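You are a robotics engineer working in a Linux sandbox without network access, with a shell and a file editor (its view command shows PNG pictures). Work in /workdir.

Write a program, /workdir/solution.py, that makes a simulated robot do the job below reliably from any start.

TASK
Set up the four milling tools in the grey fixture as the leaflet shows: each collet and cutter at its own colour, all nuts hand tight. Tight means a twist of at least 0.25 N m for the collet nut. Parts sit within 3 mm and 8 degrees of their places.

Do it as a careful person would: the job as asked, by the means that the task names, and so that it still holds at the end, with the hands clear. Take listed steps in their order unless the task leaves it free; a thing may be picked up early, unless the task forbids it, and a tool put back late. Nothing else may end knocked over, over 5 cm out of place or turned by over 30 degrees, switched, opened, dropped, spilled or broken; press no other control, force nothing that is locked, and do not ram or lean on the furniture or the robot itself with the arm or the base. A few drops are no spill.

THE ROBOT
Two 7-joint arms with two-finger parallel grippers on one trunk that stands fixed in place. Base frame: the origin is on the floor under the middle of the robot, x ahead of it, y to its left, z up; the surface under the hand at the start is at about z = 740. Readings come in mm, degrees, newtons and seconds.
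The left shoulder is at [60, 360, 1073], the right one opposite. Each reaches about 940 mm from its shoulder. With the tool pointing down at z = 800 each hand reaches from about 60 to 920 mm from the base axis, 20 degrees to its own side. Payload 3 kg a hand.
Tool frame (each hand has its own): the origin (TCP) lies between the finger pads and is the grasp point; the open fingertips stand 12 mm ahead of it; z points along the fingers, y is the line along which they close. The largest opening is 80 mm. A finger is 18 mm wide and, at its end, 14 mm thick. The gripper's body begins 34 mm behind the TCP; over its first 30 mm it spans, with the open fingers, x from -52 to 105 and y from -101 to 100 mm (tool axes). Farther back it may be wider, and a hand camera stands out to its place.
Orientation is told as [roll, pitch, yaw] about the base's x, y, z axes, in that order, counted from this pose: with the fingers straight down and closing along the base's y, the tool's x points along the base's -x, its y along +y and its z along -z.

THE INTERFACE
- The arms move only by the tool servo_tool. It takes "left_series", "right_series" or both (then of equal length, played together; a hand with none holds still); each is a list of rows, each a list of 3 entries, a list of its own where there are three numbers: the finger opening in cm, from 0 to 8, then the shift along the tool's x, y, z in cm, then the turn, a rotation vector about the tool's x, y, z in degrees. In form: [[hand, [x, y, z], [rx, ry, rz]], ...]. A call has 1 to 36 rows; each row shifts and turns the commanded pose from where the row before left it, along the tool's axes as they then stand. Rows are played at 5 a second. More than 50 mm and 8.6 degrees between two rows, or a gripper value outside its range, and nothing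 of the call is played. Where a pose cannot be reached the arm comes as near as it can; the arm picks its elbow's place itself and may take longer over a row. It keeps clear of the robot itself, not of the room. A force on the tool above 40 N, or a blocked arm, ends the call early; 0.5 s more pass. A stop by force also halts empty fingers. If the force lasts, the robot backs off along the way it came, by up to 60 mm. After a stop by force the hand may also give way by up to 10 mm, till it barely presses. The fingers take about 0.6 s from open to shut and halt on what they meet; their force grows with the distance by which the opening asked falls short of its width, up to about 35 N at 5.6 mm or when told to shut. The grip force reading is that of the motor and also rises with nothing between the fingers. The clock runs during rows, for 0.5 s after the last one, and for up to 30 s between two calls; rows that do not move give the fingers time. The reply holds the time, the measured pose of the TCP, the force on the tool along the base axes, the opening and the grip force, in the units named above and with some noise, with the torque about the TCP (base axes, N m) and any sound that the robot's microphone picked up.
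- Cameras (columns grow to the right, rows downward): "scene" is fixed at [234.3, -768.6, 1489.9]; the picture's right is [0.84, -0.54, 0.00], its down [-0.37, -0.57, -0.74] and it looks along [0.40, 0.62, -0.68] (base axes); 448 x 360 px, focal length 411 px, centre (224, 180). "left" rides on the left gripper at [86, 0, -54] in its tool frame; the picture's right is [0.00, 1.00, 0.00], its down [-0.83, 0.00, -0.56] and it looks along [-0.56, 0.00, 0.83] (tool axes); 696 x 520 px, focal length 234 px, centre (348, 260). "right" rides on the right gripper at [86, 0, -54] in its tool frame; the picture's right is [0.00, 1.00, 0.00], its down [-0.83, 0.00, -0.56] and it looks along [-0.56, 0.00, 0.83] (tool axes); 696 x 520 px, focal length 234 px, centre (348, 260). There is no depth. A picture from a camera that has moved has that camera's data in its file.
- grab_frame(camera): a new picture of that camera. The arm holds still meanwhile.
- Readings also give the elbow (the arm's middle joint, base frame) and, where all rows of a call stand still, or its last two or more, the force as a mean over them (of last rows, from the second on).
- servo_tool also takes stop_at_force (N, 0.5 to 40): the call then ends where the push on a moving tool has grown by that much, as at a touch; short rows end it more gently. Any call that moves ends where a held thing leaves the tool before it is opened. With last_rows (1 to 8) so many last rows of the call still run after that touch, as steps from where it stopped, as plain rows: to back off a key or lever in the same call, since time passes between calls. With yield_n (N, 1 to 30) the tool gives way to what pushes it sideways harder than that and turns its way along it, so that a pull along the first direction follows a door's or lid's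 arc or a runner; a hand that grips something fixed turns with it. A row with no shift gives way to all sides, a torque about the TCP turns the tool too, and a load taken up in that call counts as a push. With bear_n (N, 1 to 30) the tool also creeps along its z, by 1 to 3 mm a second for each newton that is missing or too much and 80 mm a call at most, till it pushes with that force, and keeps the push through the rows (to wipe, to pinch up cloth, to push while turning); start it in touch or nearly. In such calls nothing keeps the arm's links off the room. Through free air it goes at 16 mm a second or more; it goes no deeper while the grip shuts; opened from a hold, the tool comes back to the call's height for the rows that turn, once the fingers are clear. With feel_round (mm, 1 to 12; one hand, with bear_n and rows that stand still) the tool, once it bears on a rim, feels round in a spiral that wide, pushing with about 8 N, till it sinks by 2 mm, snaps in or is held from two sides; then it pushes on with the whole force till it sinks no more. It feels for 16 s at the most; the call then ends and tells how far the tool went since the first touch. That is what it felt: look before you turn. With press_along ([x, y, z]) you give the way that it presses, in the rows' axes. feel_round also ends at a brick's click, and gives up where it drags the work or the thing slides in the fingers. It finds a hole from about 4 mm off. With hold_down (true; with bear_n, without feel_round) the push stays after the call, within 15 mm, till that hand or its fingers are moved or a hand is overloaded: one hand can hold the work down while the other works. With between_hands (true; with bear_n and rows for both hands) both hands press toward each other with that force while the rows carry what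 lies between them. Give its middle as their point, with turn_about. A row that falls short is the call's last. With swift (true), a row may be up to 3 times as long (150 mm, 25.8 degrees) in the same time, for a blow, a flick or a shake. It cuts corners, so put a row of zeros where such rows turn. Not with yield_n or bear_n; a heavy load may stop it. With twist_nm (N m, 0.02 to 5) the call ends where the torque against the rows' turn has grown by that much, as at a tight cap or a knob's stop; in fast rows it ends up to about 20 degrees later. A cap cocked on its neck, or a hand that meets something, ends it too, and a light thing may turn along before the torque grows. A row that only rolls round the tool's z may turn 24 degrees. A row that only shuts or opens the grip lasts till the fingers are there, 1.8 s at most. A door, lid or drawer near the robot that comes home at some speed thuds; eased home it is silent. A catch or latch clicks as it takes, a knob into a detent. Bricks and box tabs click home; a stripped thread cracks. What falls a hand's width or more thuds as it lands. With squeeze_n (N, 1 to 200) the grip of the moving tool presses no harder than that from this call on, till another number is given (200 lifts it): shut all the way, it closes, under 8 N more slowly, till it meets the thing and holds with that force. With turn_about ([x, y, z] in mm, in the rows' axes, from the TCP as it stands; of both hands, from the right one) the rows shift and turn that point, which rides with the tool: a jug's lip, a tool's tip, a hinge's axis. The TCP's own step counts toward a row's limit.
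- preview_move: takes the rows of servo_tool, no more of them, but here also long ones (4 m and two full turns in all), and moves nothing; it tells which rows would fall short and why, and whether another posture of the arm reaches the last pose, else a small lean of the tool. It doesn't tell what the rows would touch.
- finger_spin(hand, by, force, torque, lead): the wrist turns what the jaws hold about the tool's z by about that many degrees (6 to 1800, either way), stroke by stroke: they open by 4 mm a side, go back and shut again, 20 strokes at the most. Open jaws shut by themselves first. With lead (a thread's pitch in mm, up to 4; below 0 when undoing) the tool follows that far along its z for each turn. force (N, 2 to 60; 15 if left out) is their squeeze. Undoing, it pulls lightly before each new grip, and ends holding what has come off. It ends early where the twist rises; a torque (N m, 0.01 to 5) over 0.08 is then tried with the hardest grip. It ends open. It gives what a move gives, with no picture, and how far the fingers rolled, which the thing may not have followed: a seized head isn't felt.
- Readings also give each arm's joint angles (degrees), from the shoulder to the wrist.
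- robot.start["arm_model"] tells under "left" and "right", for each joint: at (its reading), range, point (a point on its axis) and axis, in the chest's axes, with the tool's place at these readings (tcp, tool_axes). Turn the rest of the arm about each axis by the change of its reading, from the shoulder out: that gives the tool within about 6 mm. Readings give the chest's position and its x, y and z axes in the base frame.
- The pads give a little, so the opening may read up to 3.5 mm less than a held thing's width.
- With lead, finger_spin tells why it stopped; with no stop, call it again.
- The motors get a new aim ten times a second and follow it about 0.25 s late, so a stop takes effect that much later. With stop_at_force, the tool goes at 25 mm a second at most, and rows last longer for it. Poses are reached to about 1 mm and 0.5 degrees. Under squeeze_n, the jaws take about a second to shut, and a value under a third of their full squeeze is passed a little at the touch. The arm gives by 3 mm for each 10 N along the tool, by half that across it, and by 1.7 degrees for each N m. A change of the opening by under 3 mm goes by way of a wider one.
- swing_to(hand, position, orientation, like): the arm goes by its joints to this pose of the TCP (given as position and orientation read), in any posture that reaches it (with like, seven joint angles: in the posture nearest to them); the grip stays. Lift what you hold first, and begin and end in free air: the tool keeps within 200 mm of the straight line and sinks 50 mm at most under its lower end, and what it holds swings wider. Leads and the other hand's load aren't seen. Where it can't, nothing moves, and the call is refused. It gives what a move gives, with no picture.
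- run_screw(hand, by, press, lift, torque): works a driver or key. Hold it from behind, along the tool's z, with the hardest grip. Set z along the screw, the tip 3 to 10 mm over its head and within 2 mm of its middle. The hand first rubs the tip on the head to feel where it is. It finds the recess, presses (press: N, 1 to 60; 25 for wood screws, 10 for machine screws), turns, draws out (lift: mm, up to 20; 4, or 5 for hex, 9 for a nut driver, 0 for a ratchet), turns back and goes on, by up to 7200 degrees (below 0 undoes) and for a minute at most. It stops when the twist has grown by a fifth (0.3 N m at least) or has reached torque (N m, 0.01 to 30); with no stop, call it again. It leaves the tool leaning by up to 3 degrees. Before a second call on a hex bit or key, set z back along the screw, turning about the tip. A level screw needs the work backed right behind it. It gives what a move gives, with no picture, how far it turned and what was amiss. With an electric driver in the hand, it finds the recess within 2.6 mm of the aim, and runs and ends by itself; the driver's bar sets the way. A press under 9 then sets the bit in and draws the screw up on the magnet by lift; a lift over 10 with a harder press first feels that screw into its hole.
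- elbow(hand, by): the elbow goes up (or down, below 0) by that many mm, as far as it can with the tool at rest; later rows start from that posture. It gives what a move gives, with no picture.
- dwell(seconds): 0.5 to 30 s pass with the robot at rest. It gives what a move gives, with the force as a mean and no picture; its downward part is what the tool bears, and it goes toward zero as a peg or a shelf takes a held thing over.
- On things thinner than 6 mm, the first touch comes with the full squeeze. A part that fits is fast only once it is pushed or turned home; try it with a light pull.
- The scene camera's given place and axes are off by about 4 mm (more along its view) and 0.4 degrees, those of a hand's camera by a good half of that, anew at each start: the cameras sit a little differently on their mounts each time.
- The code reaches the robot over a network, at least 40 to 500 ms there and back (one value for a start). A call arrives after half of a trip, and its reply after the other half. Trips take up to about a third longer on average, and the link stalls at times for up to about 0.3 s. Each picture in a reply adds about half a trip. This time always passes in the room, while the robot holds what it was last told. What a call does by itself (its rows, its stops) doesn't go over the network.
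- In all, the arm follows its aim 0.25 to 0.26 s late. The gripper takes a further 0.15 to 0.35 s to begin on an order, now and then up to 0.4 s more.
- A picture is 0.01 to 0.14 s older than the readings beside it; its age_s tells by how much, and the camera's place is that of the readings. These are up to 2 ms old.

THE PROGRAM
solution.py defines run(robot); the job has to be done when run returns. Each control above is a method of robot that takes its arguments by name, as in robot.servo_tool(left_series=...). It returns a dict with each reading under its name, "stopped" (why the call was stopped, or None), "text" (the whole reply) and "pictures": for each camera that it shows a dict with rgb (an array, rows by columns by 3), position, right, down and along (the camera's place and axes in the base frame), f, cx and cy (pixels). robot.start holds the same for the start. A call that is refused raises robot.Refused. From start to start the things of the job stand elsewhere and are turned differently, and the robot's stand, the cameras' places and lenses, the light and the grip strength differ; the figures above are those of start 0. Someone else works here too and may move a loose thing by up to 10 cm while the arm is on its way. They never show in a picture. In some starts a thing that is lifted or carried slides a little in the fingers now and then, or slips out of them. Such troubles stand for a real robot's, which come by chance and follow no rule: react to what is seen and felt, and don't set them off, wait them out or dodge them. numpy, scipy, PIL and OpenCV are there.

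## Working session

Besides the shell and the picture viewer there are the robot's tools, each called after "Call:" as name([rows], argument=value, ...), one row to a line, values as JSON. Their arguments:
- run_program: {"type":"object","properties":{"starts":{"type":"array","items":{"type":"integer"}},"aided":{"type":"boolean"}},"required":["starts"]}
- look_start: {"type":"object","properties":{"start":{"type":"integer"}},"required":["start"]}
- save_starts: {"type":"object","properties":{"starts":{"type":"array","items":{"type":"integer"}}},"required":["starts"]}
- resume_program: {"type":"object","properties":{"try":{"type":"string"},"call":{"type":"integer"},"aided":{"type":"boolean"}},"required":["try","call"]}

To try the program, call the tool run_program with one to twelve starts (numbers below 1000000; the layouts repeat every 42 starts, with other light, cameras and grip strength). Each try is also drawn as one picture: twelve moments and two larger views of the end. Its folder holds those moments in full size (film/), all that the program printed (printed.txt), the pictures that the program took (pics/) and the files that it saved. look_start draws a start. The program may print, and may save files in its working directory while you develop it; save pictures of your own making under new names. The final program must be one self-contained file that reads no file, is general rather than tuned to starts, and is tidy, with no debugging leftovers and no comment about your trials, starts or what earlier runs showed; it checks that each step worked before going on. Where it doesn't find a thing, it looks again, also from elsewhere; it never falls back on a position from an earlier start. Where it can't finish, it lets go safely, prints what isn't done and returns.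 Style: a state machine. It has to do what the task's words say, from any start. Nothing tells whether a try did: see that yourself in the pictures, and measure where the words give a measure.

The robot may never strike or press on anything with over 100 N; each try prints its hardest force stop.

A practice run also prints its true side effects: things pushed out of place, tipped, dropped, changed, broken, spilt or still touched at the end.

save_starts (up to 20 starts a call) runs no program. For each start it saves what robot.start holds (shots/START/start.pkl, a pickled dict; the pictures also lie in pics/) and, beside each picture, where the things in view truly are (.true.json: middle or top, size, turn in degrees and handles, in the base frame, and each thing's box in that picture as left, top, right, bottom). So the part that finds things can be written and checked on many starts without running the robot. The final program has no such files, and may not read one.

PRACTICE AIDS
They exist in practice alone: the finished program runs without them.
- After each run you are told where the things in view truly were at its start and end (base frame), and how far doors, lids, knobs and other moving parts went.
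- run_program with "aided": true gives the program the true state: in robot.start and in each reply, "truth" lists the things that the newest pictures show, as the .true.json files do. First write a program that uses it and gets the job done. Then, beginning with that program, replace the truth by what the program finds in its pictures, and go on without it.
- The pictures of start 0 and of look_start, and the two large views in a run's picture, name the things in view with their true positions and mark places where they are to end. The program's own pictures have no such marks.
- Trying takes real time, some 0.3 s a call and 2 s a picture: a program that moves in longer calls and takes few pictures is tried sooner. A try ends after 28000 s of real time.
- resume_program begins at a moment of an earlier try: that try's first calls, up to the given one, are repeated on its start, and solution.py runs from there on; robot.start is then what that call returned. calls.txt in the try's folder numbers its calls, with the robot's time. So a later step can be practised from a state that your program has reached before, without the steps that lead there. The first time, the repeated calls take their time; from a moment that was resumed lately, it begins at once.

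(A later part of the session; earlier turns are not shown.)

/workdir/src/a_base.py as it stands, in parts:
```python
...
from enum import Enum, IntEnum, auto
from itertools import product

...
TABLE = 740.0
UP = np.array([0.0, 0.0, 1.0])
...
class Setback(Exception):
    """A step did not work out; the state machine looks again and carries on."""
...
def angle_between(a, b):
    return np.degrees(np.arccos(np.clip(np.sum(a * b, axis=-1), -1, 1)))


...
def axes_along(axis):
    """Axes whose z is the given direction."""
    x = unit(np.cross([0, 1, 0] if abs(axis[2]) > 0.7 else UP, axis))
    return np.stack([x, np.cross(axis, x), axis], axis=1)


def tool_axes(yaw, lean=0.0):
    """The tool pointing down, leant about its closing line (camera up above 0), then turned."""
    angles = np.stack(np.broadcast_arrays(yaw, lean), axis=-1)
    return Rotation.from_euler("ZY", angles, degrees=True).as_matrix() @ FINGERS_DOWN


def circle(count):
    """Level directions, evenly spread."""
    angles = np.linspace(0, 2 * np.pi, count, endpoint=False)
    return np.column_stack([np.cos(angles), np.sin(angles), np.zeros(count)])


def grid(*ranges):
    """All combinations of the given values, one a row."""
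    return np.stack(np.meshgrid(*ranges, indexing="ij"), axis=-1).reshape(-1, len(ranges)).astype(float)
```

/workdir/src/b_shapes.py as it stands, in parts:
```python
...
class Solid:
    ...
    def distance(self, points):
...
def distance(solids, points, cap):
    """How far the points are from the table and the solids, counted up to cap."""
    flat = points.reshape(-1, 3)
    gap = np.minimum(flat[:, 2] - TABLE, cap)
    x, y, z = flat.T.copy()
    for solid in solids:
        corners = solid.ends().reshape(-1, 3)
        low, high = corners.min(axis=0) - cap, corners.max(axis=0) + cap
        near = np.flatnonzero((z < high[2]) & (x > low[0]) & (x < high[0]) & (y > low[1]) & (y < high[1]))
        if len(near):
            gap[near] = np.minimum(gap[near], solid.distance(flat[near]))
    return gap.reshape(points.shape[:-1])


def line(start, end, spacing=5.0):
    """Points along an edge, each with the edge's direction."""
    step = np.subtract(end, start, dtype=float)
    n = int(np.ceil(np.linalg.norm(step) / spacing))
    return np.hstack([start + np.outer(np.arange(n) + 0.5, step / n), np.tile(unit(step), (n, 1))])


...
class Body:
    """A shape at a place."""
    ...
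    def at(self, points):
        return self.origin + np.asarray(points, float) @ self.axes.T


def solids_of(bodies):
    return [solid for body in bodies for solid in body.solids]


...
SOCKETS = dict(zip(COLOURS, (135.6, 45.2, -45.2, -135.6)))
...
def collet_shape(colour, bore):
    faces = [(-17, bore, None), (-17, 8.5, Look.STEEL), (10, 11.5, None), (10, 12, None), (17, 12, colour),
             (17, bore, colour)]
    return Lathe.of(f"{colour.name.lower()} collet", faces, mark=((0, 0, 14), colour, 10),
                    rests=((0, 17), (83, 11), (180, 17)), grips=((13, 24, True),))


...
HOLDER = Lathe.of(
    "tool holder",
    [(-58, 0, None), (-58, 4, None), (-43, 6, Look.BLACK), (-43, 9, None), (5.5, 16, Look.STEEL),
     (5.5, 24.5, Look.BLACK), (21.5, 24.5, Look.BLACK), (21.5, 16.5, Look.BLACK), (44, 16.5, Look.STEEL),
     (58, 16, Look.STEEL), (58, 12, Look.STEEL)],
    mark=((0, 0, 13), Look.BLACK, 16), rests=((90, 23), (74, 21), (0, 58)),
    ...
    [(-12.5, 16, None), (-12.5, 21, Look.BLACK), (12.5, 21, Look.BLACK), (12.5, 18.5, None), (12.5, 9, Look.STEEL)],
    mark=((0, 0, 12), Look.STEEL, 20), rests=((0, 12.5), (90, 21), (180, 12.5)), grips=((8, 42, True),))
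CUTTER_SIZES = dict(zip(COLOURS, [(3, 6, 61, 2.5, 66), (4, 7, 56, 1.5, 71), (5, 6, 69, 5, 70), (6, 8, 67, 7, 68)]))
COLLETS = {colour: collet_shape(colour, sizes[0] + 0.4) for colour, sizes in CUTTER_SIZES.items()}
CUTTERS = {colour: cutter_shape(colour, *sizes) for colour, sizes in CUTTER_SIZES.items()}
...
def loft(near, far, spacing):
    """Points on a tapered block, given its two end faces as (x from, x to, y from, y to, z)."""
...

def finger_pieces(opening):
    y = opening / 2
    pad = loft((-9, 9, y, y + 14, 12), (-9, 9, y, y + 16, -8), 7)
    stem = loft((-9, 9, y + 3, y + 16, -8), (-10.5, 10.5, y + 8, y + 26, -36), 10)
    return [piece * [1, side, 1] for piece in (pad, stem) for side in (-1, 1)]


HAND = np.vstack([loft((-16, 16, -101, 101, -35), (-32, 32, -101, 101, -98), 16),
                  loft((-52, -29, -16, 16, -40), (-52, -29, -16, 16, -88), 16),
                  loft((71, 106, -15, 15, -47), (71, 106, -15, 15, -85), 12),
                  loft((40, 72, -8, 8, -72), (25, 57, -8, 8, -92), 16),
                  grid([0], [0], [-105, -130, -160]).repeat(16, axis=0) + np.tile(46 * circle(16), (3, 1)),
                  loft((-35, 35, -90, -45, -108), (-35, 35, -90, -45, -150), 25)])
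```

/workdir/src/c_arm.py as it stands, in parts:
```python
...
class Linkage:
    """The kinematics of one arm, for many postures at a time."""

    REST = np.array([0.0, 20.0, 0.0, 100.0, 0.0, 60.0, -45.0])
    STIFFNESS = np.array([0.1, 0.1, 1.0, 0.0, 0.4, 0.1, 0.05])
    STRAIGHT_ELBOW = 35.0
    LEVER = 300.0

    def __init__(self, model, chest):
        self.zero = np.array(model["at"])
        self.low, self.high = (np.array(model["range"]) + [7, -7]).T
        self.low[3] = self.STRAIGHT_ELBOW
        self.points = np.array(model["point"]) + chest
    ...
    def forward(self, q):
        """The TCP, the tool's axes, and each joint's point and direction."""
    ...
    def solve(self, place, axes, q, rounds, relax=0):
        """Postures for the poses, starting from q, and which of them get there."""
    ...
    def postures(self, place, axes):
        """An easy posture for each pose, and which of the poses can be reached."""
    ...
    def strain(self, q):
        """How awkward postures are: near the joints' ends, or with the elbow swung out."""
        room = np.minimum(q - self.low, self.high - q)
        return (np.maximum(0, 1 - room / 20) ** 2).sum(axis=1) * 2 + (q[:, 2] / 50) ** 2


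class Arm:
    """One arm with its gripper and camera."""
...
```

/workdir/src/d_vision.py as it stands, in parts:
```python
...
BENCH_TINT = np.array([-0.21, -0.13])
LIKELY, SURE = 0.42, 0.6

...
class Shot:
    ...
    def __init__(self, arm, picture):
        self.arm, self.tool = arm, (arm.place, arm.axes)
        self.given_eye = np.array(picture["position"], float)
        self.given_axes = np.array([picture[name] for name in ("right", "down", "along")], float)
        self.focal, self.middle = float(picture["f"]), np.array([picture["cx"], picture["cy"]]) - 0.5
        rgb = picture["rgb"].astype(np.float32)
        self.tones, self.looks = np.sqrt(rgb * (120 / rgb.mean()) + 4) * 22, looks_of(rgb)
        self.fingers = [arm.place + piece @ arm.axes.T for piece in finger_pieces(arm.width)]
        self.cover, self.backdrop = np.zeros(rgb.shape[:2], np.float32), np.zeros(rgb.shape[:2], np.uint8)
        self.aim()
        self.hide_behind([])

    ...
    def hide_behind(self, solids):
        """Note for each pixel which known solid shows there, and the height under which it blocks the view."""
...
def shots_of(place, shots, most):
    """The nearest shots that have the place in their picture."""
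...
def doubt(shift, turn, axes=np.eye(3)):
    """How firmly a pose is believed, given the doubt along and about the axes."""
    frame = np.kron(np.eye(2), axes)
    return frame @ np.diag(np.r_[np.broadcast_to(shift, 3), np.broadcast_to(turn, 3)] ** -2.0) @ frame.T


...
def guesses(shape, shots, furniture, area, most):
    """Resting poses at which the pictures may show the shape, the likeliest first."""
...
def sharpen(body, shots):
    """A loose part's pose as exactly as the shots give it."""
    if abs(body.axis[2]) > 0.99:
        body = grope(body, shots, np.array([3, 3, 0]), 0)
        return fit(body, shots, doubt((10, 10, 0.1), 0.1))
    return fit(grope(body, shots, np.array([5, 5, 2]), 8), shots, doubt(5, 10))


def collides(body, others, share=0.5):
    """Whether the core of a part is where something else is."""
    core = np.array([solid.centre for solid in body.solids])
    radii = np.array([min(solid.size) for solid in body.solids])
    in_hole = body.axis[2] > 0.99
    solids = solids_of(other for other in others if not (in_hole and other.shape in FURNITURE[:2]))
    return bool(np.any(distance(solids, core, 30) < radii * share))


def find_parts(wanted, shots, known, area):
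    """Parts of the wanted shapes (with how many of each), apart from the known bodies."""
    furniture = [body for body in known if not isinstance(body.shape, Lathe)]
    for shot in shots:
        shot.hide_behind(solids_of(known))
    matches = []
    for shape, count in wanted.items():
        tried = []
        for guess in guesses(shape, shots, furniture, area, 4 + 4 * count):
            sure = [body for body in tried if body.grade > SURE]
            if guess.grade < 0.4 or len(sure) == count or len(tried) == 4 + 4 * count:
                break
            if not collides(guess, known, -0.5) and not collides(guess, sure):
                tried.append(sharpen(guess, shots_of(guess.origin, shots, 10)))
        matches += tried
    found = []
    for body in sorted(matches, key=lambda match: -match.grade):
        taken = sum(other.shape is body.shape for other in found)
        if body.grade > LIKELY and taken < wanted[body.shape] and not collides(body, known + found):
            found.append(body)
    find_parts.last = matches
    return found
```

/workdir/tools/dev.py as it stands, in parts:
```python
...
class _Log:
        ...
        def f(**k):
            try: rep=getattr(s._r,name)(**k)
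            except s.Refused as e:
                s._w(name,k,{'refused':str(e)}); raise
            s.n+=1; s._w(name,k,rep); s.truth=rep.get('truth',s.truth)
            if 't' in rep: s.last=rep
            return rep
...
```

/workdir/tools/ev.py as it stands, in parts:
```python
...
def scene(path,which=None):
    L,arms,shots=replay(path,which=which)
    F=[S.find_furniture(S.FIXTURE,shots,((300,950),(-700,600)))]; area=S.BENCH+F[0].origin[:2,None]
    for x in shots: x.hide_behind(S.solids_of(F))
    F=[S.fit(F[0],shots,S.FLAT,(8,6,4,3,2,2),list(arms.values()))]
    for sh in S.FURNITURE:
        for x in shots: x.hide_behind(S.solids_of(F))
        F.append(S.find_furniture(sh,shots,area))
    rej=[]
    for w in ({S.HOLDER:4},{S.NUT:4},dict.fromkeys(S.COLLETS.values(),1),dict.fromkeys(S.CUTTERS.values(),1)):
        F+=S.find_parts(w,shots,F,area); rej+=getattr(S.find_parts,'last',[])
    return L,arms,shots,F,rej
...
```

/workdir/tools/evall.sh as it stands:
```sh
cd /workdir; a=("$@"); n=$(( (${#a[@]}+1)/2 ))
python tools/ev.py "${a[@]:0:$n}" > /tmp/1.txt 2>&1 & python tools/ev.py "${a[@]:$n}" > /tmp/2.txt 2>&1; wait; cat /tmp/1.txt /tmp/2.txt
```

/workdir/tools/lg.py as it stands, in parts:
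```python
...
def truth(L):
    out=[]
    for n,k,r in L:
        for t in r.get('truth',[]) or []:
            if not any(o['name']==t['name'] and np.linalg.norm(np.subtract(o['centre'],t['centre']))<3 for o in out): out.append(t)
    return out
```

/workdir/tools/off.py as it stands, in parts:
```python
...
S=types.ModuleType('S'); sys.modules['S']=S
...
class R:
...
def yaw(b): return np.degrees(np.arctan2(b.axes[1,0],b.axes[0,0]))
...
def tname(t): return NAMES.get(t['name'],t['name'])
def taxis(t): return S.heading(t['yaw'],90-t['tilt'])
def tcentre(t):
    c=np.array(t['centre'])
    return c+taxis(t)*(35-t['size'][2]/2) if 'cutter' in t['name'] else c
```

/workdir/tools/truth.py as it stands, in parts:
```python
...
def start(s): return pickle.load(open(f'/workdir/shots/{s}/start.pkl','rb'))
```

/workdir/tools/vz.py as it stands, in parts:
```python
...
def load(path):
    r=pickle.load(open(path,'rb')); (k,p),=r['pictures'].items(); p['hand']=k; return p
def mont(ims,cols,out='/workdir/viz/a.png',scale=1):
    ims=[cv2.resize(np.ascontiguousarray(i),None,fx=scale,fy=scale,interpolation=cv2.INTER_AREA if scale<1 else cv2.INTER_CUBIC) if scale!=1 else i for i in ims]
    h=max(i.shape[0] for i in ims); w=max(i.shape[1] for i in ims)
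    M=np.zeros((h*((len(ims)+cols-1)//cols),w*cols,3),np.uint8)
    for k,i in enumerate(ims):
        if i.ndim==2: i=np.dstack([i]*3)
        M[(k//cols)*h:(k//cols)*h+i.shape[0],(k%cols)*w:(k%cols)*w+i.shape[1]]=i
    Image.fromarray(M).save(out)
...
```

```bash
cd /workdir; cat > /tmp/a.py <<'E'
import sys; sys.path.insert(0,'/workdir/tools')
from ev import *
SH={s.name:s for s in [S.HOLDER,S.NUT,*S.COLLETS.values(),*S.CUTTERS.values()]}
for s in (32,15,12,35):
    L,arms,shots,F,rej=scene(f'/workdir/runs/011_start{s}'); area=S.BENCH+F[0].origin[:2,None]
    for x in shots: x.hide_behind(S.solids_of(F[:4]))
    print(s,F[0].origin,yaw(F[0]),[a.mount_error for a in arms.values()], L[0][2]['chest axes'][0])
    for t in sorted(truth(L),key=lambda t:t['centre'][1])[::2]:
        b=S.Body(SH[tname(t)],tcentre(t),S.axes_along(taxis(t)))
        if t['tilt']>5: continue
        o=[]
        for side in arms:
            sh=S.shots_of(b.origin,[x for x in shots if x.arm.side==side],10); o.append((len(sh),(S.fit(b,sh,S.doubt((10,10,10),.1)).origin-b.origin)))
        print('   ',tname(t),b.origin,*o[0],*o[1])
    if s==12:
        for i,g in enumerate(S.guesses(S.HOLDER,shots,F[:4],area,20)):
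            if np.linalg.norm(g.origin-(698,319,804))<45: print(i,g.origin,g.grade)
E
python /tmp/a.py
```

```text
32 [ 680.53 -169.91  740.  ] 0.0806436742696268 [array([-1.84, -0.98,  1.93, -0.27, -0.02, -0.33]), array([-0.79, -1.4 , -0.57,  0.07, -0.3 , -0.13])] [1.0, -0.0004, 0.0]
    green cutter [ 602. -564.  781.] 0 [0. 0. 0.] 5 [ 1.76  0.35 -0.11]
    blue cutter [ 722. -558.  781.] 0 [0. 0. 0.] 7 [1.32 0.8  0.18]
    red collet [ 719. -498.  763.] 0 [0. 0. 0.] 8 [ 1.1   0.77 -0.75]
    green collet [ 880. -456.  757.] 1 [ 4.02 -1.63 -2.25] 9 [ 0.72  0.94 -0.85]
    collet nut [ 747. -282.  752.] 4 [0.73 0.34 0.12] 9 [ 1.22  0.03 -0.3 ]
15 [629.56 -19.48 740.  ] 0.12201435225570478 [array([ 0.67,  1.74,  0.67,  0.16, -0.23,  0.08]), array([-2.05,  2.42,  2.91,  0.42,  0.09,  0.04])] [1.0, -0.0004, 0.0]
    green cutter [ 581. -392.  781.] 2 [-2.75 -4.15 -3.23] 5 [ 0.79  0.62 -0.03]
    blue cutter [ 699. -373.  781.] 3 [0.07 0.84 0.72] 9 [ 1.46  0.45 -0.28]
    green collet [ 790. -288.  757.] 5 [-0.58  2.23 -0.52] 9 [ 0.24  1.29 -0.76]
    yellow collet [ 482. -132.  757.] 3 [-0.73  0.81 -0.13] 6 [-0.23  0.34 -0.6 ]
    red collet [ 697. -100.  757.] 6 [-0.65  0.74 -0.33] 8 [ 0.03  1.15 -0.72]
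    collet nut [825. -37. 752.] 7 [-0.72  1.08 -0.19] 8 [ 0.35  2.   -0.53]
12 [629.91 -70.1  740.  ] -0.05309982787020808 [array([-0.66,  2.74, -0.46,  0.1 , -0.08,  0.06]), array([-0.21, -0.55,  5.85,  0.12, -0.14, -0.11])] [1.0, 0.0, 0.0]
    green cutter [ 578. -498.  781.] 0 [0. 0. 0.] 5 [-0.21  0.44 -0.19]
    blue cutter [ 691. -456.  781.] 0 [0. 0. 0.] 8 [-0.36 -0.29 -0.53]
    red collet [ 670. -400.  763.] 3 [ 0.28 -3.14 -2.67] 9 [ 0.21  0.21 -1.52]
    green collet [ 735. -256.  757.] 5 [-0.24 -0.67 -0.96] 9 [-0.55  0.42 -0.89]
    collet nut [ 760. -194.  752.] 6 [ 0.54 -2.37 -1.45] 9 [-0.41 -0.16 -0.41]
    collet nut [752. -29. 752.] 7 [ 0.24 -0.05 -0.46] 8 [-0.24  0.28 -0.1 ]
15 [699.91 317.9  804.  ] 0.5323336648137382
35 [ 629.21 -319.96  740.  ] -0.0008533898271606475 [array([ 1.97,  1.82, -0.84,  0.16,  0.07,  0.32]), array([-0.42,  0.76, -0.15,  0.22,  0.32, -0.19])] [1.0, 0.0, 0.0]
    yellow cutter [ 762.  -708.   780.5] 0 [0. 0. 0.] 4 [-0.93 -0.48  0.36]
    red cutter [ 642. -700.  781.] 0 [0. 0. 0.] 3 [-0.97  0.01  0.7 ]
    red collet [ 706. -644.  763.] 0 [0. 0. 0.] 6 [-1.   -0.22 -0.41]
    blue collet [ 527. -529.  757.] 1 [-2.47  0.9   0.76] 5 [-0.95 -0.28 -0.47]
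    collet nut [ 727. -435.  752.] 2 [-0.64 -2.84 -1.27] 9 [-0.84  0.16 -0.1 ]
    collet nut [ 697. -258.  752.] 4 [-1.31 -0.51 -0.51] 9 [-1.42  0.63 -0.3 ]
```

```bash
cd /workdir; python - <<'E'
s=open('src/d_vision.py').read()
a=s.index("def find_parts")
s=s[:a]+'''def find_parts(wanted, shots, known, area, least):
    """Parts of the wanted shapes (with how many of each), apart from the known bodies."""
    furniture = [body for body in known if not isinstance(body.shape, Lathe)]
    for shot in shots:
        shot.hide_behind(solids_of(known))
    matches = []
    for shape, count in wanted.items():
        sure, tries = [], 0
        for guess in guesses(shape, shots, furniture, area, 4 + 4 * count):
            if guess.grade < 0.4 or len(sure) == count or tries == 4 + 4 * count:
                break
            if not collides(guess, known, -0.5) and not collides(guess, sure):
                matches.append(sharpen(guess, shots_of(guess.origin, shots, 10)))
                tries += 1
                if matches[-1].grade > SURE and not collides(matches[-1], known + sure):
                    sure.append(matches[-1])
    found = []
    for body in sorted(matches, key=lambda match: -match.grade):
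        taken = sum(other.shape is body.shape for other in found)
        if body.grade > least and taken < wanted[body.shape] and not collides(body, known + found):
            found.append(body)
    return found


'''
s=s.replace("LIKELY, SURE = 0.42, 0.6","LIKELY, SURE = 0.47, 0.6")
s=s.replace("return bool(np.any(distance(solids, core, 30) < radii * share))","return bool(np.any(np.minimum(distance(solids, core, 30), core[:, 2] - TABLE) < radii * share))")
open('src/d_vision.py','w').write(s)
s=open('src/b_shapes.py').read()
s=s.replace('''"""How far the points are from the table and the solids, counted up to cap."""''','''"""How far the points are from the solids, counted up to cap."""''')
s=s.replace("gap = np.minimum(flat[:, 2] - TABLE, cap)","gap = np.full(len(flat), float(cap))")
s=s.replace("grips=((13, 24, True),)","grips=((18, 24, True), (0, 22, False))").replace("grips=((8, 42, True),)","grips=((11, 42, True), (0, 42, False))")
open('src/b_shapes.py','w').write(s)
s=open('tools/ev.py').read()
s=s.replace("find_parts(w,shots,F,area)","find_parts(w,shots,F,area,S.LIKELY)")
open('tools/ev.py','w').write(s)
E
cat > src/e_plan.py <<'E'
# ---------------------------------------------------------------- planning

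HOVER = 70.0
CAMERA = np.array([86.0, 0.0, -54.0])
NARROW, WIDE = 7.0, 16.0        # how much wider than a part the fingers open


@dataclass
class Poses:
    """Poses of the tool to choose from, each with the hold that it stands for and its cost."""
    places: np.ndarray
    axes: np.ndarray
    widths: np.ndarray
    tags: np.ndarray
    costs: np.ndarray
    openings: np.ndarray = None
    postures: np.ndarray = None

    def __len__(self):
        return len(self.costs)

    def __getitem__(self, which):
        return Poses(*(None if column is None else column[which] for column in vars(self).values()))

    def charged(self, costs, most=None):
        """The poses that are still possible with these costs added, the cheapest first."""
        costs = self.costs + costs
        return replace(self, costs=costs)[np.argsort(costs)[:np.isfinite(costs).sum()][:most]]

    def carry(self, points):
        return self.places[:, None] + points @ np.swapaxes(self.axes, 1, 2)


def crowding(gap, need, easy):
    """The cost of a gap: endless under what is needed, and fading as it widens."""
    return np.where(gap < need, np.inf, 5 * np.exp((need - np.maximum(gap, need)) / easy))


def swept_gap(solids, points, cap):
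    """For each set of points, the least gap to the solids on the way straight up."""
    gap = np.full(len(points), float(cap))
    for rise in (0, 12, 30, 55):
        free = gap > 0
        gap[free] = np.minimum(gap[free], distance(solids, points[free] + UP * rise, cap).min(axis=1))
    return gap


def arm_gap(linkage, postures, solids):
    """The least gap round the wrist and the forearm."""
    joints = linkage.forward(postures)[2]
    balls = np.concatenate([joints[:, 6:], np.linspace(joints[:, 5], joints[:, 3], 6, axis=1)], axis=1)
    return np.minimum(distance(solids, balls, 120), balls[..., 2] - TABLE).min(axis=1) - 70


def with_room(poses, solids, beside_fingers):
    """The poses at which the hand has room, each with the opening that suits it."""
    low = poses.carry(np.vstack(finger_pieces(50)))[..., 2].min(axis=1) - TABLE
    poses = poses.charged(crowding(low, 2, 1))
    by_slack = []
    for slack, cost in ((NARROW, 0.6), (WIDE, 0.0)):
        tips = np.vstack(finger_pieces(0))
        tips = tips + np.sign(tips[:, 1:2] + np.repeat([-1e-6, 1e-6] * 2, [len(piece) for piece in finger_pieces(0)])[:, None]) * [0, 0.5, 0] * (poses.widths + slack)[:, None, None]
        by_slack.append(cost + crowding(swept_gap(beside_fingers, poses.carry(tips), 12), 1.5, 2.5))
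    poses.openings = poses.widths + np.where(by_slack[0] < by_slack[1], NARROW, WIDE)
    poses = poses.charged(np.minimum(*by_slack))
    hand = poses.carry(HAND)
    return poses.charged(crowding(np.minimum(swept_gap(solids, hand, 30), hand[..., 2].min(axis=1) - TABLE), 4, 6))


def in_reach(arm, poses, solids):
    """The poses that the arm reaches, each with its posture at the hover above."""
    poses = poses.charged(np.where(np.linalg.norm(poses.places - arm.linkage.points[0], axis=1) < 990, 0, np.inf))
    if not len(poses):
        return poses
    low, reached = arm.linkage.postures(poses.places, poses.axes)
    poses.postures, hovers = arm.linkage.solve(poses.places + UP * HOVER, poses.axes, low, 8)
    costs = arm.linkage.strain(low) + crowding(arm_gap(arm.linkage, low, solids), 10, 10)
    return poses.charged(np.where(reached & hovers, costs, np.inf))


@cache
def holds_of(shape):
    """The ways to hold a part: height on its axis, width, slant of the tool, the TCP's setback, cost, fit to set."""
    holds = []
    for (height, width, fit_to_set), slant, back in product(shape.grips, range(-150, 151, 10), (0, 4, 8)):
        axes = tool_axes(0, slant)
        tcp = UP * height - axes[:, 2] * back
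        fingers = distance(shape.solids, tcp + np.vstack(finger_pieces(width)) @ axes.T, 5)
        hand = distance(shape.solids, tcp + HAND @ axes.T, 10)
        if fingers.min() > -1.2 and hand.min() > 5 and (back == 0 or abs(slant) > 35):
            cost = back / 4 + (slant / (100 if shape is HOLDER else 40)) ** 2 * fit_to_set
            holds.append((height, width, slant, back, cost, fit_to_set and abs(slant) <= 90))
    return np.array(holds)


def poses_round(body, tags, step=10, lean=60):
    """The tool's poses all round a part for these holds, with the fingers pointing down within lean."""
    tags, azimuths = grid(tags, np.arange(0, 360, step)).T
    tags = tags.astype(int)
    heights, widths, slants, backs, costs, _ = holds_of(body.shape)[tags].T
    axes = axes_along(body.axis) @ tool_axes(azimuths, slants)
    places = body.origin + np.outer(heights, body.axis) - axes[:, :, 2] * backs[:, None]
    leans, askew = angle_between(axes[:, :, 2], -UP), np.abs(angle_between(axes[:, :, 1], UP) - 90)
    costs = np.where((leans < lean + 1) & (askew < 41), costs + (leans / 60) ** 2 + (askew / 15) ** 2, np.inf)
    return Poses(places, axes, widths, tags, np.zeros(len(tags))).charged(costs)


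def picks_of(part, solids):
    """The poses at which there is room to take a part, dearer where it is hidden from the camera above."""
    poses = with_room(poses_round(part, np.arange(len(holds_of(part.shape)))), solids, solids)
    eyes = poses.carry(CAMERA[None]) + UP * HOVER
    marks = part.at(np.outer([part.shape.foot / 2, part.shape.top], UP))
    sight = np.linspace(marks + 0 * eyes, eyes, 16, axis=2)[:, :, 2:]
    return poses.charged(2.0 * (distance(solids, sight, 5).min(axis=2) < 0).mean(axis=1))


def route(arm, goal, solids, load):
    """The postures that lead to the goal: up, across and down, as low as is clear for the hand and its load."""
    linkage = arm.linkage
    points = np.vstack([HAND, *finger_pieces(arm.opening), load])
    for middle in ([], [linkage.HOME]):
        ends = np.array([arm.posture, goal])
        places, axes = linkage.forward(ends)[:2]
        for level in np.arange(places[:, 2].min(), 1200, 25):
            raised = np.maximum(places, [-np.inf, -np.inf, level])
            ends, reached = linkage.solve(raised, axes, ends, 6)
            stops = [ends[0], *middle, ends[1]]
            way = np.vstack([np.linspace(a, b, int(np.abs(b - a).max() / 3) + 2) for a, b in zip(stops, stops[1:])])
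            tcps, turns = linkage.forward(way)[:2]
            swept = tcps[:, None] + points @ np.swapaxes(turns, 1, 2)
            if (reached.all() and swept[..., 2].min() > TABLE + 25 and distance(solids, swept, 25).min() > 20
                    and arm_gap(linkage, way, solids).min() > 20):
                return stops + [goal]
    raise Setback("there is no clear way for the arm")


E
python - <<'E'
s=open('/workdir/src/e_plan.py').read()
s=s.replace('''        tips = np.vstack(finger_pieces(0))
        tips = tips + np.sign(tips[:, 1:2] + np.repeat([-1e-6, 1e-6] * 2, [len(piece) for piece in finger_pieces(0)])[:, None]) * [0, 0.5, 0] * (poses.widths + slack)[:, None, None]
        by_slack.append(cost + crowding(swept_gap(beside_fingers, poses.carry(tips), 12), 1.5, 2.5))
''','''        tips = poses.carry(fingers(poses.widths + slack))
        by_slack.append(cost + crowding(swept_gap(beside_fingers, tips, 12), 1.5, 2.5))
''')
s=s.replace("poses.carry(np.vstack(finger_pieces(50)))","poses.carry(fingers(poses.widths + WIDE))")
s=s.replace("        fingers = distance(shape.solids, tcp + np.vstack(finger_pieces(width)) @ axes.T, 5)","        pads = distance(shape.solids, tcp + fingers(width) @ axes.T, 5)").replace("fingers.min() > -1.2","pads.min() > -1.2")
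s=s.replace("[HAND, *finger_pieces(arm.opening), load]","[HAND, fingers(arm.opening), load]")
open('/workdir/src/e_plan.py','w').write(s)
s=open('/workdir/src/b_shapes.py').read()
a=s.index("def finger_pieces"); b=s.index("HAND = ")
s=s[:a]+'''def fingers(opening, pieces=FINGER):
    """Points on both fingers in the tool's frame, for one opening or many."""
    finger = np.vstack(pieces) + np.multiply.outer(opening, [[0, 0.5, 0]])
    return np.concatenate([finger, finger * [1, -1, 1]], axis=-2)


'''+s[b:]
s=s.replace("def fingers(",'''FINGER = (loft((-9, 9, 0, 14, 12), (-9, 9, 0, 16, -8), 7), loft((-9, 9, 3, 16, -8), (-10.5, 10.5, 8, 26, -36), 10))


def fingers(''')
open('/workdir/src/b_shapes.py','w').write(s)
s=open('/workdir/src/d_vision.py').read()
s=s.replace("self.fingers = [arm.place + piece @ arm.axes.T for piece in finger_pieces(arm.width)]","self.fingers = [arm.place + half @ arm.axes.T\n                        for piece in FINGER for half in np.split(fingers(arm.width, [piece]), 2)]")
open('/workdir/src/d_vision.py','w').write(s)
s=open('/workdir/src/a_base.py').read()
s=s.replace("from itertools import product","from functools import cache\nfrom itertools import product")
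open('/workdir/src/a_base.py','w').write(s)
s=open('/workdir/src/c_arm.py').read()
s=s.replace("    STIFFNESS =","    HOME = np.array([0.0, -5.0, 0.0, 115.0, 0.0, 70.0, 0.0])\n    STIFFNESS =")
open('/workdir/src/c_arm.py','w').write(s)
E
cat > tools/scn.py <<'E'
# caches the scenes found in survey logs
from ev import *
import pickle
os.makedirs('/workdir/scenes',exist_ok=True)
SH={s.name:s for s in [S.FIXTURE,*S.FURNITURE,S.HOLDER,S.NUT,*S.COLLETS.values(),*S.CUTTERS.values()]}
def get(n):
    st,B=pickle.load(open(f'/workdir/scenes/{n}.pkl','rb')); rb=R(st)
    return {s:S.Arm(rb,s) for s in('left','right')},[S.Body(SH[a],o,x) for a,o,x in B]
if __name__=='__main__':
  for path in sys.argv[1:]:
    L,arms,shots,F,_=scene(path,range(16)); n=int(path.split('start')[-1])%42
    st={k:v for k,v in L[0][2].items() if k!='pictures'}
    pickle.dump((st,[(b.shape.name,b.origin,b.axes) for b in F]),open(f'/workdir/scenes/{n}.pkl','wb')); print(n,len(F),end='; ')
E
python tools/scn.py runs/011_start{1,2,4,12,13,15} & python tools/scn.py runs/011_start{18,24,32,35,38,41}; wait
cat > /tmp/a.py <<'E'
import sys; sys.path.insert(0,'/workdir/tools')
from scn import *
print(len(S.HAND),len(S.fingers(10)),[len(S.holds_of(s)) for s in (S.HOLDER,S.NUT,S.COLLETS[0],S.CUTTERS[0])])
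for n in (1,2,4,12,13,15,18,24,32,35,38,41):
    arms,F=get(n); t0=time.time(); o=[]
    stacks=[]; cur=list(F)
    for stage,(key,z) in enumerate((('holder',814),('d collet|w collet|n collet|e collet',865),('cutter',883),('nut',874))):
        parts=[b for b in F[4:] if any(b.shape.name.endswith(k) for k in key.split('|'))]
        cur=[b for b in cur if b not in parts]
        o.append('|')
        for b in parts:
            so=S.solids_of(cur+[p for p in parts if p is not b]); P=S.picks_of(b,so); H=S.holds_of(b.shape); r=[]
            for a in arms.values():
                Q=S.in_reach(a,P,so); f=Q[H[Q.tags,5]>0]
                r.append((f.costs[0],f'{a.side[0]}{f.costs[0]:.0f}/{H[f.tags[0],2]:.0f}') if len(f) else (50+Q.costs[0],f'*R{a.side[0]}{Q.costs[0]:.0f}*') if len(Q) else (99,f'**NONE{b.origin.round()}{len(P)}**'))
            o.append(min(r)[1])
        for c,y in S.SOCKETS.items():
            cur.append(S.Body([S.HOLDER,S.COLLETS[c],S.CUTTERS[c],S.NUT][stage],F[0].at([0,y,z-740]),np.eye(3)))
    print(n,'%.0fs'%(time.time()-t0),*o)
E
python /tmp/a.py
```

```text
18 20; 24 20; 32 20; 35 20; 38 20; 41 20; 1 20; 2 20; 4 20; 12 19; 13 20; 15 20; 369 166 [111, 156, 154, 73]
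1 7s | l3/-90 r3/-60 r1/80 r1/-90 | l1/-20 r1/20 r0/-10 r14/80 | r0/10 r1/0 r0/-10 r1/0 | l6/30 l4/10 r1/-20 r0/-10
2 7s | l9/90 l1/90 l1/-70 l1/0 | r2/-30 r1/10 r0/0 r1/20 | r0/10 r0/10 r1/0 r1/0 | r1/10 r1/-10 l1/-10 r6/-30
4 8s | l4/-80 r3/70 l2/90 r1/-80 | r0/-10 l2/-30 r0/0 r1/-10 | r1/0 r0/10 r0/-10 r1/0 | l1/-20 **NONE[840.   1. 752.]144** r2/-20 r0/0
12 7s | l8/80 **NONE[586. 151. 763.]0** l2/-90 | l1/-30 r0/-10 r3/-30 r2/20 | r1/0 r0/10 r0/-10 r1/0 | r1/-10 l1/-20 r4/10 r1/-20
13 8s | l6/-90 r1/80 r1/-70 l5/90 | r4/-30 r1/-20 r3/40 r1/20 | r1/10 r0/-10 r1/0 r1/0 | r5/0 **NONE[ 871. -199.  752.]128** r2/-20 r2/-10
15 8s | l3/-90 *Rl3* r6/-80 r1/-80 | r3/-20 r0/0 r1/10 **NONE[ 667. -267.  751.]0** | r0/10 r0/-10 r1/0 r1/0 | **NONE[825. -36. 752.]134** r5/20 r2/-10 l2/-10
18 11s | r1/-60 r2/-90 l3/-80 r2/80 | l1/-20 r1/-20 r0/-10 r0/0 | r0/10 r1/0 r0/10 r1/0 | l8/40 **NONE[816. -66. 752.]150** l5/-30 r7/-30
24 11s | r1/80 r1/-80 l2/60 l1/-60 | r0/0 r0/0 r1/20 l0/0 | r0/10 r1/0 r1/0 r0/10 | l2/0 r3/30 r1/-20 r1/0
32 9s | l3/90 l1/70 **NONE[732.  47. 761.]0** l13/-70 | r1/20 r0/-10 r2/20 r1/20 | r0/10 r0/-10 r1/0 r1/0 | r4/0 r8/-30 **NONE[ 818. -102.  752.]281** **NONE[831.  29. 752.]183**
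35 9s | r2/80 **NONE[838.  14. 763.]131** *Rr8* l1/80 | r1/20 r0/0 r0/10 r1/10 | r1/10 r0/-10 r1/0 r1/0 | r1/10 r4/-30 r1/-20 r7/-30
38 11s | l1/-60 **NONE[696. 117. 763.]0** l2/90 l3/-90 | r0/0 r0/0 l0/0 r1/10 | r0/-10 r1/0 r1/0 r0/-10 | **NONE[823. -25. 752.]148** l3/-10 r3/-10 r1/-20
41 8s | r4/-90 r3/90 r1/-90 r1/-70 | l1/-30 r7/-40 r1/-20 r1/10 | r0/10 r0/-10 r1/0 r1/0 | l4/10 **NONE[819. -53. 752.]264** r1/-20 r2/-10
```

```bash
cd /workdir; cat > /tmp/b.py <<'E'
import sys; sys.path.insert(0,'/workdir/tools')
from scn import *
arms,F=get(38)
print(np.array(arms['right'].robot.start['arm_model']['right']['range']).T)
b=min(F,key=lambda b:np.linalg.norm(b.origin-(823,-25,752))); so=S.solids_of([f for f in F[:4]]+[f for f in F if f is not b and f.shape is S.NUT])
P=S.picks_of(b,so); a=arms['right']; H=S.holds_of(b.shape)
q,ok=a.linkage.postures(P.places,P.axes); e=np.linalg.norm(a.linkage.forward(q)[0]-P.places,axis=1)
print(len(P),ok.sum())
for i in np.argsort(e)[:12]: print(P.axes[i][:,2],P.axes[i][:,0],H[P.tags[i]],round(P.costs[i],1),round(e[i],1),q[i].round(),S.arm_gap(a.linkage,q[i:i+1],so))
P=S.poses_round(b,np.arange(len(H))); q,ok=a.linkage.postures(P.places,P.axes); print(ok.sum(),len(P)); Q=P[ok]
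for i in range(min(len(Q),10)): print(Q.axes[i][:,2],Q.axes[i][:,0],q[ok][i].round(),[S.distance([s],Q.carry(S.HAND)[i],30).min().round() for s in so if S.distance([s],Q.carry(S.HAND)[i],30).min()<30],S.distance(so,Q.carry(S.fingers(49))[i],30).min())
print([f.origin for f in F[:4]+F[8:12]])
E
python /tmp/b.py
```

```text
[[-164.  -99. -164.    6. -164.  -33. -209.]
 [ 164.   99.  164.  174.  164.  179.  119.]]
148 62
[ 0.5  -0.   -0.87] [0.87 0.   0.5 ] [11.   42.   30.    0.    0.56  1.  ] 3.9 0.0 [  29.   69.   -7.   63.  -18.   22. -137.] [16.79]
[ 0.32 -0.12 -0.94] [-0.88  0.32 -0.34] [ 11.    42.   -20.     0.     0.25   1.  ] 0.8 0.0 [ 29.  77.  -6.  44. -12.  46.  55.] [30.89]
[ 0.34 -0.   -0.94] [-0.94 -0.   -0.34] [ 11.    42.   -20.     0.     0.25   1.  ] 2.2 0.0 [27. 72. -4. 53. -8. 36. 32.] [28.49]
[ 0.34 -0.   -0.94] [0.94 0.   0.34] [11.   42.   20.    0.    0.25  1.  ] 0.9 0.0 [  26.   72.   -2.   53.  -11.   37. -147.] [28.59]
[ 0.32  0.38 -0.87] [0.56 0.66 0.5 ] [11.   42.   30.    0.    0.56  1.  ] 1.7 0.0 [   1.   76.   34.   62.  -29.   25. -202.] [17.32]
[ 0.43 -0.25 -0.87] [-0.75  0.43 -0.5 ] [ 11.    42.   -30.     0.     0.56   1.  ] 2.4 0.0 [ 33.  76. -11.  47. -22.  44.  76.] [23.62]
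[ 0.66 -0.38 -0.64] [ 0.56 -0.32  0.77] [11.   42.   50.    8.    3.56  1.  ] 5.3 0.0 [ 40.  74. -19.  56. -46.  38. -78.] [8.31]
[ 0.49 -0.41 -0.77] [ 0.59 -0.49  0.64] [11. 42. 40.  8.  3.  1.] 3.8 0.0 [ 35.  80. -13.  41. -33.  53. -87.] [24.8]
[ 0.3   0.17 -0.94] [0.81 0.47 0.34] [11.   42.   20.    0.    0.25  1.  ] 0.9 0.0 [  21.   71.    4.   56.   -2.   33. -187.] [29.3]
[ 0.41  0.49 -0.77] [0.49 0.59 0.64] [11. 42. 40.  4.  2.  1.] 2.9 0.0 [  -6.   79.   40.   68.  -36.   13. -202.] [-15.76]
[ 0.34 -0.06 -0.94] [ 0.93 -0.16  0.34] [11.   42.   20.    0.    0.25  1.  ] 0.9 0.0 [  27.   74.   -4.   50.  -13.   41. -135.] [29.5]
[ 0.59  0.49 -0.64] [0.49 0.41 0.77] [11.   42.   50.    8.    3.56  1.  ] 7.6 0.0 [   1.   75.   28.   74.  -22.   -9. -198.] [-60.32]
522 1800
[ 0.12  0.32 -0.94] [0.32 0.88 0.34] [ 34.  86. -39.  35.  63.  58. 112.] [np.float64(-8.0), np.float64(15.0)] 20.374698945170373
[ 0.12  0.32 -0.94] [-0.32 -0.88 -0.34] [ 19.  80.   7.  39.  12.  49. -58.] [np.float64(-8.0), np.float64(15.0), np.float64(18.0)] 20.37469894517038
[ 0.17  0.3  -0.94] [-0.47 -0.81 -0.34] [ 19.  77.   6.  47.  10.  42. -47.] [np.float64(-2.0), np.float64(18.0), np.float64(-0.0)] 24.644650122560485
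[ 0.22  0.26 -0.94] [0.6  0.72 0.34] [   7.   79.   30.   50.  -26.   39. -202.] [np.float64(7.0), np.float64(21.0)] 30.0
[ 0.22  0.26 -0.94] [-0.6  -0.72 -0.34] [ 20.  75.   5.  51.   8.  37. -35.] [np.float64(7.0), np.float64(23.0), np.float64(-5.0)] 30.0
[ 0.26  0.22 -0.94] [-0.72 -0.6  -0.34] [ 21.  74.   4.  54.   5.  34. -22.] [np.float64(18.0), np.float64(11.0), np.float64(-5.0)] 30.0
[ 0.26  0.22 -0.94] [0.72 0.6  0.34] [  20.   74.    6.   53.    2.   34. -201.] [np.float64(18.0), np.float64(12.0)] 30.0
[ 0.3   0.17 -0.94] [0.81 0.47 0.34] [  21.   73.    4.   55.   -2.   32. -187.] [np.float64(23.0), np.float64(8.0)] 30.0
[ 0.3   0.17 -0.94] [-0.81 -0.47 -0.34] [23. 73.  1. 55.  2. 32. -9.] [np.float64(3.0), np.float64(3.0)] 30.0
[ 0.32  0.12 -0.94] [-0.88 -0.32 -0.34] [24. 73. -1. 55. -1. 32.  5.] [np.float64(29.0), np.float64(-1.0), np.float64(22.0)] 30.0
[array([629.54, -19.43, 740.  ]), array([604.93, 325.25, 740.  ]), array([ 697.88, -371.03,  740.  ]), array([893.36, -16.86, 740.  ]), array([823.29, -24.99, 752.36]), array([815.45,  94.95, 752.43]), array([736.55, -41.62, 752.39]), array([ 731.81, -120.1 ,  752.36])]
```

```bash
cd /workdir; cat > tools/top.py <<'E'
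from scn import *
def top(F,c,half=130,px=2.2,pts=None):
    n=int(2*half*px); im=np.full((n,n,3),(40,70,50),np.uint8)
    f=lambda P:np.stack([(c[1]+half-P[...,1])*px,(c[0]+half-P[...,0])*px],-1).round().astype(np.int32)
    for s in sorted(S.solids_of(F),key=lambda s:s.ends()[...,2].max()):
        e=s.ends().reshape(-1,3); h=cv2.convexHull(f(e)); g=int(np.clip(80+(e[:,2].max()-740)*1.5,0,255))
        cv2.fillConvexPoly(im,h,(g,g,g)); cv2.polylines(im,[h],True,(0,0,0))
    for P,col in pts or []:
        for u,v in f(P): cv2.circle(im,(int(u),int(v)),1,col,-1)
    cv2.line(im,(10,n-10),(10+int(20*px),n-10),(255,255,0),2)
    return im
E
cat > /tmp/b.py <<'E'
import sys; sys.path.insert(0,'/workdir/tools')
from top import *
ims=[]
for n,c in ((12,(586,151,763)),(32,(732,47,761)),(38,(696,117,763)),(15,(667,-267,751)),(35,(838,14,763)),(1,(645,-335,751))):
    arms,F=get(n); b=min(F,key=lambda b:np.linalg.norm(b.origin-c)); print(n,b.shape.name,b.origin,b.axis)
    ims.append(top(F,b.origin))
mont(ims,3)
E
python /tmp/b.py
```

```text
12 tool holder [585.67 150.67 762.68] [-0.92  0.38  0.15]
32 tool holder [732.27  46.62 761.39] [-0.92  0.27  0.28]
38 tool holder [696.23 116.63 762.54] [ 0.06 -1.   -0.01]
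15 blue collet [ 666.52 -267.36  750.73] [ 0.98 -0.18  0.12]
35 tool holder [837.99  14.2  762.67] [ 0.39 -0.92 -0.01]
1 blue collet [ 614.98 -353.57  749.93] [-0.42 -0.9   0.14]
```

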